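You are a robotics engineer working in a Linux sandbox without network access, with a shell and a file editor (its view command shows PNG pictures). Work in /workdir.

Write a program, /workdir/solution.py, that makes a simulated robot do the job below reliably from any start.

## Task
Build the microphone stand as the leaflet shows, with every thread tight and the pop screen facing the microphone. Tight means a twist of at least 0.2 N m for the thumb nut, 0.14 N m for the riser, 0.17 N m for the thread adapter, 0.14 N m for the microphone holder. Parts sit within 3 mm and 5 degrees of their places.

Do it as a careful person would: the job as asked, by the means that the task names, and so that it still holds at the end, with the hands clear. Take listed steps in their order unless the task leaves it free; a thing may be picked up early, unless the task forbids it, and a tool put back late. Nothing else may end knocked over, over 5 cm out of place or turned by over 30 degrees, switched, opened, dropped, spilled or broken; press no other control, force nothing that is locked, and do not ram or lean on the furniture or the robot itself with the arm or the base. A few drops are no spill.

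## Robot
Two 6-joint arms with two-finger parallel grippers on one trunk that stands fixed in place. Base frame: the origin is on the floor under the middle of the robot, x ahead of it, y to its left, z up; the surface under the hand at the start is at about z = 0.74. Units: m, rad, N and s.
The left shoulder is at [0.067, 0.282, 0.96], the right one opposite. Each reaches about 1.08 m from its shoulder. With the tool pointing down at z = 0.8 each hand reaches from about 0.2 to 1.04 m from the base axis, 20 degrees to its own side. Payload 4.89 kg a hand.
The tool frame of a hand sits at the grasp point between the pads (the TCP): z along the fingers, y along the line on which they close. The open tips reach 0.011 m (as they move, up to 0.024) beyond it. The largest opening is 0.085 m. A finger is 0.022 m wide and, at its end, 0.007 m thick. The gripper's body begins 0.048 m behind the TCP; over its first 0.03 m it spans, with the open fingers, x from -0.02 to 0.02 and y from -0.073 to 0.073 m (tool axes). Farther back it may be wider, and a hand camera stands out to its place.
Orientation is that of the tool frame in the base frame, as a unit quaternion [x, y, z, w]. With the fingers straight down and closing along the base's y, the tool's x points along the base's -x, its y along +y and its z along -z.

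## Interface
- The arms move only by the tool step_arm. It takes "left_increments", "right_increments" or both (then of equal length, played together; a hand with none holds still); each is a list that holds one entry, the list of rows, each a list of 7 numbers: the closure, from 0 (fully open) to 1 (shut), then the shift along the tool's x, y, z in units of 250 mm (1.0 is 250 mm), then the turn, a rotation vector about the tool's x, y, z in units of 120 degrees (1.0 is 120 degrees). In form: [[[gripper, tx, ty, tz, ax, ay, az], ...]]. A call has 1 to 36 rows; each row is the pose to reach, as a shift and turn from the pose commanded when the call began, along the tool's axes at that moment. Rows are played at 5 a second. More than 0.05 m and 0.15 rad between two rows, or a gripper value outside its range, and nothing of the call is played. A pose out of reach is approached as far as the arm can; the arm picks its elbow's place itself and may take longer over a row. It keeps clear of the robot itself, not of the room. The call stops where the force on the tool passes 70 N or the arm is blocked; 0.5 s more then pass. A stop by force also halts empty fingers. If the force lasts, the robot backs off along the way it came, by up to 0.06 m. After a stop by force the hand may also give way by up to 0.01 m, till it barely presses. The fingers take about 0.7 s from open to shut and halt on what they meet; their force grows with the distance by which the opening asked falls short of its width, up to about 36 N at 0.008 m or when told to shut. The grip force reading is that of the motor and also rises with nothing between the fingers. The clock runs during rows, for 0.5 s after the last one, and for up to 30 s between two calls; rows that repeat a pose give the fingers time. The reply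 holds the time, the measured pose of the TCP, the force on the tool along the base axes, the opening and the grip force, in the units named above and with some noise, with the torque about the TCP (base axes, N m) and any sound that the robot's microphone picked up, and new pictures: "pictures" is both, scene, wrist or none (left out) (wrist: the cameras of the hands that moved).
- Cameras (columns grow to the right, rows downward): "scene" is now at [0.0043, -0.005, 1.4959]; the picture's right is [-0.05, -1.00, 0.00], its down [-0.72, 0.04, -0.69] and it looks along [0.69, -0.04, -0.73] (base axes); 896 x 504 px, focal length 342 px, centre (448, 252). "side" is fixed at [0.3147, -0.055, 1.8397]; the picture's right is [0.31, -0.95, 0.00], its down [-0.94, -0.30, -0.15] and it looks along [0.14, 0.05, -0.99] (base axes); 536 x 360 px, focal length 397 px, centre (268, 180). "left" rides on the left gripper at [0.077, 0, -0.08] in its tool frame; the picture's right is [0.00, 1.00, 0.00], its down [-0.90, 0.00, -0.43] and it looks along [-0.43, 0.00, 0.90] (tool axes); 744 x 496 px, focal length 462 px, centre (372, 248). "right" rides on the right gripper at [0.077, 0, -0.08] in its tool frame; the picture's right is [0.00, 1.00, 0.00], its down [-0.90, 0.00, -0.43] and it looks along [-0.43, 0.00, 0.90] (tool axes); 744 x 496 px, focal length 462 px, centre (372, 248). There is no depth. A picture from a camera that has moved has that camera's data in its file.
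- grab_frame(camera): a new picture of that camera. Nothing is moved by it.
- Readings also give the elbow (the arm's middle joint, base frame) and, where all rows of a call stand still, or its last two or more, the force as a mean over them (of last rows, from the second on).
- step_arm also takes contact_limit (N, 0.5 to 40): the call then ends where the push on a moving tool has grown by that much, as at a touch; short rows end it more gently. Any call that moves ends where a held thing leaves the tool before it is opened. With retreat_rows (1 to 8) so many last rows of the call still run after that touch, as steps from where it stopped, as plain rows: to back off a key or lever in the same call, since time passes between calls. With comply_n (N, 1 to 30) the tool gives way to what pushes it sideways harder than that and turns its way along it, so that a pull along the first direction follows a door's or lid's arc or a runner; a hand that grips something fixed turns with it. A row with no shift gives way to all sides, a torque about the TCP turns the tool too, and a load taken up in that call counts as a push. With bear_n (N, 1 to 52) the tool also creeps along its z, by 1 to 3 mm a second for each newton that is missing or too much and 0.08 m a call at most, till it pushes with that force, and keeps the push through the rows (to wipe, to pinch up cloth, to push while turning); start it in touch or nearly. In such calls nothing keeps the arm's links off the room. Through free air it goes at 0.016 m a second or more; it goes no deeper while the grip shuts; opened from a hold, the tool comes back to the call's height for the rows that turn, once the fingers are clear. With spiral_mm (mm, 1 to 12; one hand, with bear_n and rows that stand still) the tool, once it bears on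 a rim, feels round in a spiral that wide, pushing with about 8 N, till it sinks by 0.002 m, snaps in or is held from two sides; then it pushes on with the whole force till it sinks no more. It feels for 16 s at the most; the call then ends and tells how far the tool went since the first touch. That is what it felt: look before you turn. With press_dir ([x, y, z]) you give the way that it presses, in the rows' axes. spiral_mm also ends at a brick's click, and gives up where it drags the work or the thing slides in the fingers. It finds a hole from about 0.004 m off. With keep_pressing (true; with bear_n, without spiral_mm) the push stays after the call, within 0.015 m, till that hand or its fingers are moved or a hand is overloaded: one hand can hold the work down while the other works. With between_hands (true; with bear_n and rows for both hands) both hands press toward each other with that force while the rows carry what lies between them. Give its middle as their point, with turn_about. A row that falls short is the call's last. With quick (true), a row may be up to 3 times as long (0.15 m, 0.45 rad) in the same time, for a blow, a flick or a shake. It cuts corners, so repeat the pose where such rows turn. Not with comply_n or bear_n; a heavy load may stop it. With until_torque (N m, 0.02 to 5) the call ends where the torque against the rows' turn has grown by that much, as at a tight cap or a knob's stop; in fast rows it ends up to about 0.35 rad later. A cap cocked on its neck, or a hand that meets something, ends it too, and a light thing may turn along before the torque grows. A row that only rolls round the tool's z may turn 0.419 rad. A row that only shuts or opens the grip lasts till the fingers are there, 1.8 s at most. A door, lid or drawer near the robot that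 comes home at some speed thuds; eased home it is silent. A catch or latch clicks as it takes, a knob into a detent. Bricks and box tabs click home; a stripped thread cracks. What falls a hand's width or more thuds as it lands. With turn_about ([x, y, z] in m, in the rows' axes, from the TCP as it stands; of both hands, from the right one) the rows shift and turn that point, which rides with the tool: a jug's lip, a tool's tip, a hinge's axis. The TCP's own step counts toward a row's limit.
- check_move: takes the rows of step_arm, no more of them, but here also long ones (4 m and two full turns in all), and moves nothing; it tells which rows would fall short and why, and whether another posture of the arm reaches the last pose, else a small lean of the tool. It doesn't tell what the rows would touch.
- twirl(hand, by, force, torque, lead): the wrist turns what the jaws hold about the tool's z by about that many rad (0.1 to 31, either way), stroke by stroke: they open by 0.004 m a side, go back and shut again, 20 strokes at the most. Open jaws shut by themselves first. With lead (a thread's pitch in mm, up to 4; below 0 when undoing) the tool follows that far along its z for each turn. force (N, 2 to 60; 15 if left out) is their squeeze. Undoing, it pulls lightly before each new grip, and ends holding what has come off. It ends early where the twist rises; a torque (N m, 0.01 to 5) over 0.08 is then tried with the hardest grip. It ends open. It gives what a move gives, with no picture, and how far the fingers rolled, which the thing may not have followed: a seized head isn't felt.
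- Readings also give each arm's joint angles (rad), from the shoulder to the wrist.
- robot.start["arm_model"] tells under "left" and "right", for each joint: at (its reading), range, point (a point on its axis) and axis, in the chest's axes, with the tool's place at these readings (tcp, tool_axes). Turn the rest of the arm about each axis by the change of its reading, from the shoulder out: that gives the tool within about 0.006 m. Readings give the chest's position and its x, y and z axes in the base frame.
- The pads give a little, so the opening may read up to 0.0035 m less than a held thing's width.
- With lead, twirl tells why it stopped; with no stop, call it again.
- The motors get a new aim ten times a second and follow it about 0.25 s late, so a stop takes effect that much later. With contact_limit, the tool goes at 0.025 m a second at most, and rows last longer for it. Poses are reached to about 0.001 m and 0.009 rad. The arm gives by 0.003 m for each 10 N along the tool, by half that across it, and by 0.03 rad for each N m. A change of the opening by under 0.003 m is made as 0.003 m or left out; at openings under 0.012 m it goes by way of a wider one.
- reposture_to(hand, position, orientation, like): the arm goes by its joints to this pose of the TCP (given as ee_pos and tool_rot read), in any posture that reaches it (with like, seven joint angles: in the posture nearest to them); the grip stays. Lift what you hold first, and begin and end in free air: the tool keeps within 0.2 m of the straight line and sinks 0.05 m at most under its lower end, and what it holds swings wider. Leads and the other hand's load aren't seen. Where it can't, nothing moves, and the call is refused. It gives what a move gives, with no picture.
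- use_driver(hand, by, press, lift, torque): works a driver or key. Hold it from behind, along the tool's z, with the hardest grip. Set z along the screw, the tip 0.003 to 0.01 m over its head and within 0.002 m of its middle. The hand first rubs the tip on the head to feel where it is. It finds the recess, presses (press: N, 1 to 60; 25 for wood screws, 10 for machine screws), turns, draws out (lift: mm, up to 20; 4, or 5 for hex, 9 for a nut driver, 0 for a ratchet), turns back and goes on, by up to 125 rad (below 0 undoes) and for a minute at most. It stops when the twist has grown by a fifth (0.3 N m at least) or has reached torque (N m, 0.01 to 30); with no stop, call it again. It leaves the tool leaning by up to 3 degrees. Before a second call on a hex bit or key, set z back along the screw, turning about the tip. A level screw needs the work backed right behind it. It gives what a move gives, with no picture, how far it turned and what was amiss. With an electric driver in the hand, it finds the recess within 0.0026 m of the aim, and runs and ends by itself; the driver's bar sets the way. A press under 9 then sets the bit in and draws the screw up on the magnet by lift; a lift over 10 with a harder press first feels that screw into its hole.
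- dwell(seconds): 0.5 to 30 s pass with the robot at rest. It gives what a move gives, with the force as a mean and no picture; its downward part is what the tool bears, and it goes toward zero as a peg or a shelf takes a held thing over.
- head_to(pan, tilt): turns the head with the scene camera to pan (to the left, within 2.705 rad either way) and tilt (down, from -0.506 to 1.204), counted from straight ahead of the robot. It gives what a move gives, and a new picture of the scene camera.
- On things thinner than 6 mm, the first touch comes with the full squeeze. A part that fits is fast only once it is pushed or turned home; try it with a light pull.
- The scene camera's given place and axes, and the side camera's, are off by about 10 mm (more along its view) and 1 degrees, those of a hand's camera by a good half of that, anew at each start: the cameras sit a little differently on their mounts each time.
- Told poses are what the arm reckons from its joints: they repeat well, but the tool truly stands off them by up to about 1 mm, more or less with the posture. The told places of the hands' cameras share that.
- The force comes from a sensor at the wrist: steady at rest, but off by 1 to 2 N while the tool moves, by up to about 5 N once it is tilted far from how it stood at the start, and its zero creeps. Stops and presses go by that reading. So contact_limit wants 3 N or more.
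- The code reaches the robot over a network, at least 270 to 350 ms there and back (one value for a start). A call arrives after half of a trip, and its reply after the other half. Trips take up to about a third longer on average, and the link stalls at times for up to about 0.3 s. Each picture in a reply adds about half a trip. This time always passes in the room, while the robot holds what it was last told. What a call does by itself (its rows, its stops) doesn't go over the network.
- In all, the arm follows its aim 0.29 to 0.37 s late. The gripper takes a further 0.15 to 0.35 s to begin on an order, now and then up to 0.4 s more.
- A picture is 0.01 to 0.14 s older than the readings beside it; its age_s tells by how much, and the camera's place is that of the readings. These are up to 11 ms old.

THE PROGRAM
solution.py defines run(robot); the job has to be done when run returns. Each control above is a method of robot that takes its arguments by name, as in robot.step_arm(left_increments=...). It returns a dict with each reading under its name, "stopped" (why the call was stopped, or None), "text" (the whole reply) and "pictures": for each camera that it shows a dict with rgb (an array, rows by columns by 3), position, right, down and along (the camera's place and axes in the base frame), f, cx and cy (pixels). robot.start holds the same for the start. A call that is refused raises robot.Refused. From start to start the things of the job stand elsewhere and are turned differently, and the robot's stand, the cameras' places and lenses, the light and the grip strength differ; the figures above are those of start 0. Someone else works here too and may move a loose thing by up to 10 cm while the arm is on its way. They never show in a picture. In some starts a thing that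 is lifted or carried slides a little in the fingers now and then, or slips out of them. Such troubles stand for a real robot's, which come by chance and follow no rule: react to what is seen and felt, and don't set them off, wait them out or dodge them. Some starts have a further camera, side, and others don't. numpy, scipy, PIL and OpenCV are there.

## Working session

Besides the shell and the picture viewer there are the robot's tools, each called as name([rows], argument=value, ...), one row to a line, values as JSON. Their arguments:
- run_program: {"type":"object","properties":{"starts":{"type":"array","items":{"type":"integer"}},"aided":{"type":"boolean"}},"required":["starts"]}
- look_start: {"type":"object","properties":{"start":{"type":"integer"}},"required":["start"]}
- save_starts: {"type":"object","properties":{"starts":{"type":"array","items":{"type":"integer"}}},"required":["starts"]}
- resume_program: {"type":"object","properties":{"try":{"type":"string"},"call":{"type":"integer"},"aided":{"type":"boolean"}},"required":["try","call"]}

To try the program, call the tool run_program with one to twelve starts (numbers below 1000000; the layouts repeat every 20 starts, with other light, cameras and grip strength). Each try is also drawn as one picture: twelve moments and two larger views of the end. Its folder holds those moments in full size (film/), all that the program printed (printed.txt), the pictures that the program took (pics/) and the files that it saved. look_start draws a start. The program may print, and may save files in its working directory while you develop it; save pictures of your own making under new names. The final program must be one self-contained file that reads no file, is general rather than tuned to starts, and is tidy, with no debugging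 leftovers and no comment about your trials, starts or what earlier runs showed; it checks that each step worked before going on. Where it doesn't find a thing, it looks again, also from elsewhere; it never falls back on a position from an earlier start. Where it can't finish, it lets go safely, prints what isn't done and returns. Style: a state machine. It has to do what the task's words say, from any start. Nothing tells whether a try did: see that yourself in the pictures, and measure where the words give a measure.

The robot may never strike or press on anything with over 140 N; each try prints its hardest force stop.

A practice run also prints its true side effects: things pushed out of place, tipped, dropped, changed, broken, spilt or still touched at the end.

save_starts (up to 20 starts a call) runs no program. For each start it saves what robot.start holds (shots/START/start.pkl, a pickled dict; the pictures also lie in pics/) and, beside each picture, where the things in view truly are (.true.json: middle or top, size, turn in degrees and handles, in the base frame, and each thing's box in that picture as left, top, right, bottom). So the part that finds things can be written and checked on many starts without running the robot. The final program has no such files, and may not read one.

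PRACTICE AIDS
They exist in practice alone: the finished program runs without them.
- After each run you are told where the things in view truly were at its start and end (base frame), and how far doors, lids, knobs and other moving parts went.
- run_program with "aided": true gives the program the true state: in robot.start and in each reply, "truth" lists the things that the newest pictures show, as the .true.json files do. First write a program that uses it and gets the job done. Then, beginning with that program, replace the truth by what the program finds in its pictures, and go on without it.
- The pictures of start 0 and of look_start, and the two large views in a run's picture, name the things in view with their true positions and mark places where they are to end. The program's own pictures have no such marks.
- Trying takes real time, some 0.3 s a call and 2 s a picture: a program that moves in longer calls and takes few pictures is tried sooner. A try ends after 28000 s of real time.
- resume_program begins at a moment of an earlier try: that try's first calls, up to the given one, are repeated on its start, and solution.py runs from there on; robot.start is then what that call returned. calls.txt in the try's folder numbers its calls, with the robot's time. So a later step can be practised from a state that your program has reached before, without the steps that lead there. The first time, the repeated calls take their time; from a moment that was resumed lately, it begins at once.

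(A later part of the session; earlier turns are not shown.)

```bash
cd /workdir && cat src/g_job.py
```

```text
# ------------------------------------------------------------------------------------------------
# The job
# ------------------------------------------------------------------------------------------------

WORK_AREA = np.array([0.62, 0.0, 0.74])
OVERVIEWS = np.array([(0.40, 0.28, 1.2), (0.56, 0.15, 1.2)])
FREE_HEIGHT = 1.1  # of the hand, clear of all that is on the bench
SURVEY_ROLLS = [(2.4, 1.2, -0.35), (1.8, 0.45, -1.1)]
MOST_TRIES = 14  # grips and troubles for one step


class State(Enum):
    SET_UP = auto()
    CHOOSE = auto()
    SEARCH = auto()
    DRAG = auto()
    PICK = auto()
    SET_DOWN = auto()
    MOUNT = auto()
    TIGHTEN = auto()
    PRESS = auto()
    STEADY = auto()
    VERIFY = auto()
    RECOVER = auto()
    FINISH = auto()
    END = auto()


class Job:
    """The state machine. Each state's method returns the next state, or raises Trouble."""

    def __init__(self, robot):
        self.arms = [Arm(robot, name) for name in ("left", "right")]
        for arm, other in zip(self.arms, self.arms[::-1]):
            arm.keep_out = other.linkage.hull(other.park)
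        self.arm = self.arms[0]  # the one at work; the other is parked
        self.scene = None
        self.grip = None
        self.leads = []  # places to look at before the next grip
        self.searched = 0  # places looked at in search of this step's part
        self.surveys = 0
        self.tries = 0
        self.carries = 0  # troubles with the part that is in the hand
        self.rise = None  # how far above its seat this step's part is, once it is let go there
        self.turned = 0.0  # how far it has been screwed on
        self.tight = False  # whether its thread has taken the torque
        self.touch_ups = 0  # how often it has been checked on its seat

    def run(self):
        state = State.SET_UP
        while state is not State.END:
            try:
                state = getattr(self, state.name.lower())()
            except Trouble as trouble:
                print(f"{state.name.lower()}: {trouble}")
                self.tries += 1
                state = State.RECOVER if self.tries < MOST_TRIES else State.FINISH

    @property
    def step(self):
        return STEPS[self.scene.done]

    # Ways of moving and looking

    def use(self, arm):
        if arm is not self.arm:
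            self.go(self.arm.park, picture=False)
            self.arm = arm

    def go(self, goal, opening=None, picture=True):
        """Takes the working hand to a pose by a clear way, setting its fingers before it comes down."""
        arm = self.arm
        way = Space(self.scene, arm).route(arm.aim, goal, arm.gap, arm.load)
        if opening is not None and abs(opening - arm.opening) > 2 * MM:
            arm.travel(*way[:-1])
            arm.grip(opening)
            way = way[-1:]
        arm.travel(*way, picture=picture)

    def look_around(self, centre):
        """Views of a place from above, with the hand turned in different ways."""
        arm, views = self.arm, []
        space, home = Space(self.scene, arm), np.array([0.5, 0.1 * arm.linkage.side, 0])
        hang = arm.load.skin[:, 2].max() if arm.load else 0.0
        position = np.r_[centre[:2], self.scene.bench.height + 0.3 + max(hang - 0.05, 0)]
        self.surveys += 1
        for roll in SURVEY_ROLLS[self.surveys > 2 and self.surveys % 2]:
            for pull in np.arange(0, 0.25, 0.04):
                tool = arm.linkage.tool(position + unit(home - centre * [1, 1, 0]) * pull, -UP, -arm.linkage.side * roll)
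                tool = tool.shifted(tool.R[:, 0] * 0.09)
                if space.room(tool, FULL_OPENING, arm.load) > 8 * MM:
                    self.go(tool, None if arm.load else FULL_OPENING)
                    views.append(arm.view())
                    break
        return views

    def search_places(self):
        """Where to look for a part that is missing, the likeliest places first."""
        scene = self.scene
        trays = [scene.fixtures[kind].pose.p for kind in TRAYS]
        if self.step.kind not in ("bush", "plate", "washer", "nut"):
            trays.reverse()
        xs, ys = [np.linspace(low + 0.15, high - 0.15, count)
                  for low, high, count in zip(scene.bench.low, scene.bench.high, (2, 4))]
        spread = [np.array([x, y, scene.bench.height]) for x, y in product(xs, ys)]
        return [trays[0], scene.base.pose.p, trays[1], trays[0]] + sorted(spread, key=lambda p: norm(p - trays[0]))

    def calibrate_arm(self, near):
        """Calibrates the working hand's camera on the base; returns the base and the highest view of it."""
        arm, views, positions = self.arm, [], []
        side, twist = arm.linkage.side, (self.tries % 3) * 20 * DEG
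        for height, yaw, back in ((0.32, 0, 0.03), (0.15, -100 * side, 0.01), (0.13, 0, 0.01), (0.15, 100 * side, 0.01)):
            yaw = yaw * DEG + twist
            arm.travel(Pose(near + UP * height - level(yaw) * back, turn(UP * yaw) @ TOOL_DOWN), picture=True)
            views.append(arm.view())
            positions.append(arm.reading("ee_pos"))
        arm.camera.find_mount(views, positions)
        base = calibrate(views, near)
        if base is None:
            raise Trouble(f"the {arm.name} camera can't be calibrated on the base")
        arm.travel(arm.linkage.raised(arm.aim, FREE_HEIGHT), arm.park)
        return base, views[0]

    # The states

    def set_up(self):
        """Looks over the bench, calibrates the cameras and finds what stays in place."""
        overviews = []
        for self.arm in self.arms:
            arm = self.arm
            arm.opening = FULL_OPENING
            for position in OVERVIEWS + np.array([0.03, -0.04, 0]) * (self.tries % 3):
                arm.travel(arm.linkage.raised(arm.aim, FREE_HEIGHT),
                           Pose(position * [1, arm.linkage.side, 1], TOOL_DOWN), picture=True)
                overviews.append(arm.view())
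            arm.camera.balance(overviews[-2].rgb)
            arm.travel(arm.park)
        base = find_base(overviews, WORK_AREA, (0.26, 0.26))
        if base is None:
            raise Trouble("the base isn't to be seen")
        high_views = list(overviews)
        for self.arm in self.arms:
            base, view = self.calibrate_arm(np.r_[base.pose.p[:2], WORK_AREA[2]])
            high_views.append(view)
        for view in high_views:
            view.mask_hand()
        centre = base.pose.p
        fixtures = {kind: find_tray(overviews, kind, centre + EY * 0.26 * side, (0.2, 0.15))
                    for kind, side in zip(TRAYS, (1, -1))}
        fixtures["leaflet"] = find_leaflet(high_views, centre + EX * 0.25, (0.2, 0.25))
        for kind, thing in fixtures.items():
            if thing is None:
                raise Trouble(f"the {kind} isn't to be seen")
        self.scene = Scene(find_bench(overviews, centre), base, fixtures)
        self.leads, self.tries = [fixtures[kind].pose.p for kind in reversed(TRAYS)], 0
        return State.CHOOSE

    def choose(self):
        """Decides whether to look or to grip next, and plans the grip."""
        scene = self.scene
        if scene.done == len(STEPS) or self.tries >= MOST_TRIES:
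            return State.FINISH
        if self.leads:
            return State.SEARCH
        absent = all(thing.kind != self.step.kind for thing in scene.loose)
        if absent or (scene.missing and scene.done == 0 and self.searched < 3):
            places = self.search_places()
            if self.searched >= len(places):
                print(f"no {self.step.kind} is to be seen")
                return State.FINISH
            self.leads.append(places[self.searched])
            self.searched += 1
            return State.SEARCH
        plan = plan_step(scene, self.arms, self.step)
        if plan is None:
            self.leads += [thing.middle for thing in scene.loose if thing.kind == self.step.kind][:1]
            raise Trouble(f"there is no clear way to grip a {self.step.kind}")
        self.use(plan[0])
        self.grip = plan[1]
        self.tries += 1
        return State.PICK if isinstance(self.grip, Grip) else State.DRAG

    def search(self):
        """Surveys the next place of interest."""
        centre = self.leads.pop(0)
        if abs(centre[1]) > 0.12:
            self.use(self.arms[int(centre[1] < 0)])
        views = self.look_around(centre)
        if len(views) > 1:
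            self.scene.take_in(views, centre)
        return State.CHOOSE

    def drag(self):
        """Bears on a part with the shut fingers and draws it to where it can be gripped."""
        arm, drag = self.arm, self.grip
        tool, back = drag.tool, -drag.tool.z * DRAG_STANDOFF
        self.scene.failed.append(tool)
        self.go(tool.shifted(back), 0.0, picture=False)
        if not arm.feel(tool.shifted(back / 5)):
            arm.feel(tool.shifted(-UP * 3 * MM), limit=4, pace=1.5 * MM)
        if abs(arm.pose.p[2] - tool.p[2]) < 4 * MM:
            arm.rub([arm.aim.shifted(drag.shift * share) for share in np.clip(np.linspace(-0.1, 1.1, 30), 0, 1)], 4.0)
            drag.thing.pose = drag.thing.pose.shifted(drag.shift)
        arm.feel(arm.aim.shifted(back), limit=15)
        self.leads.append(drag.thing.middle)
        return State.CHOOSE

    def pick(self):
        """Looks at the part from close by, grips it and lifts it."""
        arm, grip, scene = self.arm, self.grip, self.scene
        thing, arm.part = grip.thing, grip.part
        self.go(grip.tool.shifted(-grip.tool.z * grip.standoff), grip.opening)
        expected = thing.middle
        if not scene.sight_loose(arm.view(), thing):
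            scene.loose.remove(thing)
            raise Trouble(f"the {thing.kind} isn't where it was seen")
        if norm(thing.middle - expected) > 3 * MM:
            return State.CHOOSE
        tool = grip.tool
        hover = tool.shifted(-tool.z * grip.standoff)
        scene.failed.append(tool)
        if arm.feel(hover, tool) and (tool.p - arm.pose.p) @ tool.z > min(3, 0.3 * grip.part.band[1]) * MM:
            arm.feel(hover, limit=15)
            raise Trouble(f"the fingers met something on their way to the {thing.kind}")
        if thing.skin[:, 2].max() < scene.floor(thing.middle) + 7 * MM:
            arm.touch_down()
        arm.squeeze()
        if not arm.holds():
            arm.grip(grip.opening)
            arm.feel(hover, limit=15)
            raise Trouble(f"the fingers didn't close on the {thing.kind}")
        scene.loose.remove(thing)
        x, _, z = arm.pose.to_local(thing.pose.p)
        arm.load = Thing(thing.kind, Pose([x, grip.hold.p[1], z], grip.hold.R))
        self.carries = self.touch_ups = 0
        if arm.feel(arm.aim.shifted(UP * 0.03), limit=15, pace=5 * MM):
            self.let_go(grip.opening - grip.part.width * MM)
            arm.feel(hover, limit=15)
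            raise Trouble(f"the {thing.kind} is stuck")
        scene.failed.pop()
        return State.MOUNT if grip.place is None else State.SET_DOWN

    def let_go(self, play, fall=False):
        """Opens the fingers and notes where the part should be, so that the arms keep clear of it till it is seen."""
        arm, scene = self.arm, self.scene
        thing = Thing(arm.load.kind, arm.aim @ arm.load.pose, 0.9)
        arm.release(play)
        if thing.kind == self.step.kind and norm((thing.pose.p - scene.seated(self.step).pose.p)[:2]) < 5 * MM:
            self.rise = 0.0
            return
        drop = (thing.skin[:, 2] - scene.floor(thing.skin)).min()
        if fall or drop < 3 * MM:
            thing.pose = thing.pose.shifted(-UP * drop)
            thing.standing = thing.kind != "pop screen" and bool(abs(thing.pose.z[2]) > np.cos(3 * DEG))
        thing.turn_up()
        scene.loose.append(thing)
        self.leads.append(thing.middle)

    def insert(self, tool, entry):
        """Lowers the load onto or into its place; returns whether it went there. An early touch shows that it slid."""
        arm = self.arm
        slim = arm.load.kind == "pop screen"
        for radius in np.array([0, 2, 3, 3.5] if slim else [0]) * MM:
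            if radius:
                arm.seek(radius)
            arm.feel(tool, limit=4 if slim else 12, pace=3 * MM if slim else 4 * MM)
            slide = (arm.pose.p - tool.p)[2] - entry
            if slide < -5 * MM:
                return True
            if slim and slide > 3 * MM:
                arm.load.pose = arm.load.pose.shifted(-arm.aim.R[2] * slide)
                break
        return False

    def set_down(self):
        """Puts the part in the hand down at a free place, upright if it can."""
        arm, place, scene = self.arm, self.grip.place, self.scene
        kind = arm.load.kind
        if place is None or self.carries:
            space = Space(scene, arm)
            grip = Grip(Thing(kind, arm.aim @ arm.load.pose), arm.part, arm.load.pose, (arm.part.width + 14) * MM)
            place = plan_place(space, grip, free_spots(space, grip.thing))[1]
        if place is None:
            raise Trouble(f"there is no place for the {kind}")
        in_block = kind == "pop screen" and place.tilt < 45 * DEG
        self.go((place @ arm.load.pose.inverse()).shifted(UP * (0.045 if in_block else 0.03)))
        view = arm.view()
        arm.load = sight_load(view, arm.load)
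        if in_block:
            scene.sight_block(view, Thing(kind, view.tool @ arm.load.pose))
            tool = Pose(scene.in_block(0).p, place.R) @ arm.load.pose.inverse()
            arm.feel(tool.shifted(UP * 0.035), tool.shifted(UP * 0.022))
            if not self.insert(tool, 17 * MM):
                raise Trouble("the pop screen didn't go into its block")
        else:
            tool = place @ arm.load.pose.inverse()
            if not arm.feel(tool.shifted(UP * 0.025), tool.shifted(UP * 0.008)):
                arm.feel(tool.shifted(-UP * 0.003), limit=4, pace=1.5 * MM)
        back = standoff(arm.load, (arm.part.width + 14) * MM)
        self.let_go(14 * MM)
        arm.travel(arm.aim.shifted(-arm.aim.z * back), pace=0.012)
        return State.CHOOSE

    def line_up(self, hover):
        """Brings the part in the hand over its seat by sight; returns the hand's pose with the part seated."""
        arm, scene = self.arm, self.scene
        goal = plan_mount(Space(scene, arm), self.step, arm.part, arm.load.pose, arm.linkage.roll(arm.aim))[1]
        if goal is None:
            self.carries += 3
            raise Trouble(f"the {self.step.kind} can't be mounted from this grip")
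        on_base = scene.base.pose.inverse() @ goal
        self.go((goal @ arm.load.pose.inverse()).shifted(hover))
        for _ in range(3):
            view = arm.view()
            if not scene.sight_base([view], [Thing(arm.load.kind, view.tool @ arm.load.pose)]):
                scene.sight_base(self.look_around(scene.base.pose.p), search=True)
                raise Trouble("the base wasn't where it was seen")
            arm.load = sight_load(view, arm.load)
            tool = scene.base.pose @ on_base @ arm.load.pose.inverse()
            if norm(tool.p + hover - arm.aim.p) < 3 * MM and angle_from(arm.aim, tool) < 0.03:
                break
            arm.travel(tool.shifted(hover), pace=0.01, picture=True)
        return tool

    def mount(self):
        """Lowers the part onto its seat, or starts it on its thread, and lets go."""
        arm, step = self.arm, self.step
        part, entry = arm.part, step.entry * MM
        tool = self.line_up(UP * (entry + 8 * MM + slide_room(arm.load, arm.gap)))
        tool = tool.shifted(tool.R[:, 0] * (0, 1, -1)[self.carries % 3] * (3 if step.kind == "pop screen" else 0.7) * MM)
        seat = self.scene.seated(step).pose.p
        if arm.feel(tool.shifted(UP * (entry + 8 * MM))):
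            raise Trouble(f"something is in the way of the {step.kind}")
        arm.trim()
        if part.flat:
            arm.twist_down(tool.shifted(UP * (entry + MM)))
        if part.torque:
            touched = arm.feel(tool, limit=4, pace=2.5 * MM)
            if touched:
                arm.screw(seat, FIRST_TURN)
            entered = touched and arm.is_held_down()
        else:
            tips = (tool.p + tool.z * tip_reach(arm.gap) - seat)[2]
            entered = self.insert(tool.shifted(UP * max(0.3 * MM, 0.5 * MM - tips)), entry)
        if not entered:
            raise Trouble(f"the {step.kind} didn't go onto its place")
        self.rise, self.turned, self.tight = min((arm.pose.p - tool.p)[2], entry), FIRST_TURN, False
        back = standoff(arm.load, arm.gap + 9 * MM)
        arm.release(9 * MM)
        if part in POP_FROM_THE_SIDE:
            arm.travel(arm.aim.shifted(-arm.aim.z * back), pace=0.012)
        return State.TIGHTEN if part.torque else State.VERIFY

    def tighten(self):
        """Takes the part squarely on its thread's axis and screws it tight."""
        arm, step = self.arm, self.step
        part = arm.part = PARTS[step.kind]
        height = self.rise + part.tips[0] * MM + tip_reach(part.width * MM)
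        tool = arm.linkage.tool(self.scene.seated(step).pose.p + UP * height, -UP, arm.linkage.roll(arm.aim))
        if norm(tool.p - arm.aim.p) > 15 * MM:
            self.go(tool.shifted(UP * 0.05), (part.width + 9) * MM, picture=False)
        if arm.feel(tool) and norm(tool.p - arm.pose.p) > 2 * MM:
            raise Trouble(f"the fingers met something on their way to the {step.kind}")
        for _ in range(4):
            rolled, self.tight = arm.twirl()
            self.turned += rolled
            if self.tight:
                return State.VERIFY
        raise Trouble(f"the {step.kind} doesn't get tight")

    def press(self):
        """Presses a ring that hangs cocked on its stud level and home, with the finger tips astride the stud."""
        arm, seated, gap = self.arm, self.scene.seated(self.step), 14 * MM
        space, position = Space(self.scene, arm), seated.pose.p + UP * (seated.shape.height + tip_reach(gap))
        tools = [arm.linkage.tool(position, -UP, roll) for roll in np.roll([0, 1.6, -1.6], self.touch_ups)]
        tool = max(tools, key=lambda tool: min(space.shaft(tool.shifted(UP * 0.01), FULL_OPENING / 2), 4 * MM))
        self.go(tool.shifted(UP * 0.03), gap, picture=False)
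        arm.feel(tool, limit=8, pace=2 * MM)
        arm.feel(tool.shifted(UP * 0.03), limit=15)
        arm.grip(FULL_OPENING / 2)
        return State.VERIFY

    def steady(self):
        """Fences the pop screen in, by its faces and then by its rim, till it stands upright in its socket's play."""
        arm, seat = self.arm, self.scene.seated(self.step).pose
        for yaw, width, wide, tips in ((0, 6.5 * MM, 28 * MM, 0.21), (np.pi / 2, 68 * MM, FULL_OPENING, 0.192)):
            tools = [seat @ Pose(UP * (tips + tip_reach(width)), turn(UP * (yaw + flip)) @ TOOL_DOWN) for flip in (0, np.pi)]
            tool = min(tools, key=lambda tool: abs(arm.linkage.roll(tool)))
            hover = Pose(seat.p + UP * 0.275, tool.R)
            arm.travel(arm.linkage.raised(arm.aim, hover.p[2]), hover, pace=0.015)
            arm.grip(wide)
            if not arm.feel(tool):
                arm.grip(width + 3.8 * MM)
                arm.play([tool] * 12)
            arm.feel(hover)
        return State.VERIFY

    def verify(self):
        """Checks by sight that the part is on its seat, and by its turns that a thread is home."""
        arm, step, scene = self.arm, self.step, self.scene
        part, seated, views = PARTS[step.kind], scene.seated(step), []
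        height = seated.skin[:, 2].max() + max(self.rise, 0) + 0.045
        arm.travel(arm.linkage.raised(arm.aim, height), pace=0.015, picture=True)
        for roll in (None, 0.0, -1.8, 1.8):
            if roll is not None:
                self.go(arm.linkage.tool(np.r_[seated.pose.p[:2], height + 0.03], -UP, roll))
            views.append(arm.view())
            scene.sight_base(views[-1:], [seated])
            seen = scene.sight_seated(views[-2:], step)
            rise = seen and seen.pose.p[2] - seated.pose.p[2]
            if seen and (abs(rise) < 0.6 * SEATED or len(views) > 2):
                break
        self.touch_ups += 1
        if part.flat and (rise is None or rise > SEATED) and self.touch_ups <= 2:
            return State.PRESS
        all_turns = self.tight and self.turned * part.pitch > 0.8 * 2 * np.pi * step.entry
        self.rise = 0.0 if rise is None and all_turns else rise
        if self.rise is None:
            self.leads.append(scene.base.pose.p)
            raise Trouble(f"the {step.kind} isn't on its place")
        if part.torque and not (self.tight and self.rise < (SEATED if all_turns else 0.5 * SEATED)):
            self.tries += 1
            return State.TIGHTEN if self.tries < MOST_TRIES else State.FINISH
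        if step.kind == "pop screen" and self.rise < SEATED and seen.pose.tilt > 0.8 * DEG and self.touch_ups <= 5:
            return State.STEADY
        rise, self.rise, self.turned, self.tight = self.rise, None, 0.0, False
        if rise > SEATED:
            scene.loose.append(Thing(step.kind, seated.pose.shifted(UP * rise), 0.6, standing=True))
            return State.CHOOSE
        scene.done += 1
        scene.failed.clear()
        self.tries = self.searched = 0
        return State.CHOOSE

    def recover(self):
        """Gets the hand clear after a trouble, and goes on from what it finds."""
        arm = self.arm
        place = arm.aim.p
        if arm.load and not arm.holds():
            self.let_go(9 * MM, fall=True)
        elif not arm.load and arm.opening < arm.gap - 2 * MM:
            arm.grip(arm.gap + 9 * MM)
        if self.scene is None:
            return State.SET_UP
        if self.rise is not None:
            return State.VERIFY
        arm.feel(arm.linkage.raised(arm.aim, place[2] + 0.03), limit=15)
        if arm.load:
            self.carries += 1
            arm.squeeze()
            return State.MOUNT if self.grip.place is None and self.carries < 3 else State.SET_DOWN
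        if not self.leads:
            self.leads.append(place)
        return State.CHOOSE

    def finish(self):
        """Lets go of what is held, parks the arms and tells what isn't done."""
        arm = self.arm
        for action in (self.set_down, self.lower_load, self.park):
            try:
                if arm.load or action == self.park:
                    action()
            except Trouble as trouble:
                print(f"finish: {trouble}")
        left = STEPS[self.scene.done if self.scene else 0:]
        print("not mounted: " + ", ".join(step.kind for step in left) if left else "the stand is built")
        return State.END

    def lower_load(self):
        """Lowers the load where it is till it touches, and lets go of it."""
        arm = self.arm
        if arm.holds():
            arm.feel(Pose([*arm.aim.p[:2], self.scene.bench.height + 0.02], arm.aim.R), limit=4)
        arm.release(14 * MM)

    def park(self):
        arm = self.arm
        if arm.opening < arm.gap - 2 * MM:
            arm.grip(arm.gap + 9 * MM)
        if self.scene:
            self.go(arm.park, picture=False)
        else:
            arm.travel(arm.linkage.raised(arm.aim, FREE_HEIGHT), arm.park)


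def run(robot):
    Job(robot).run()
```

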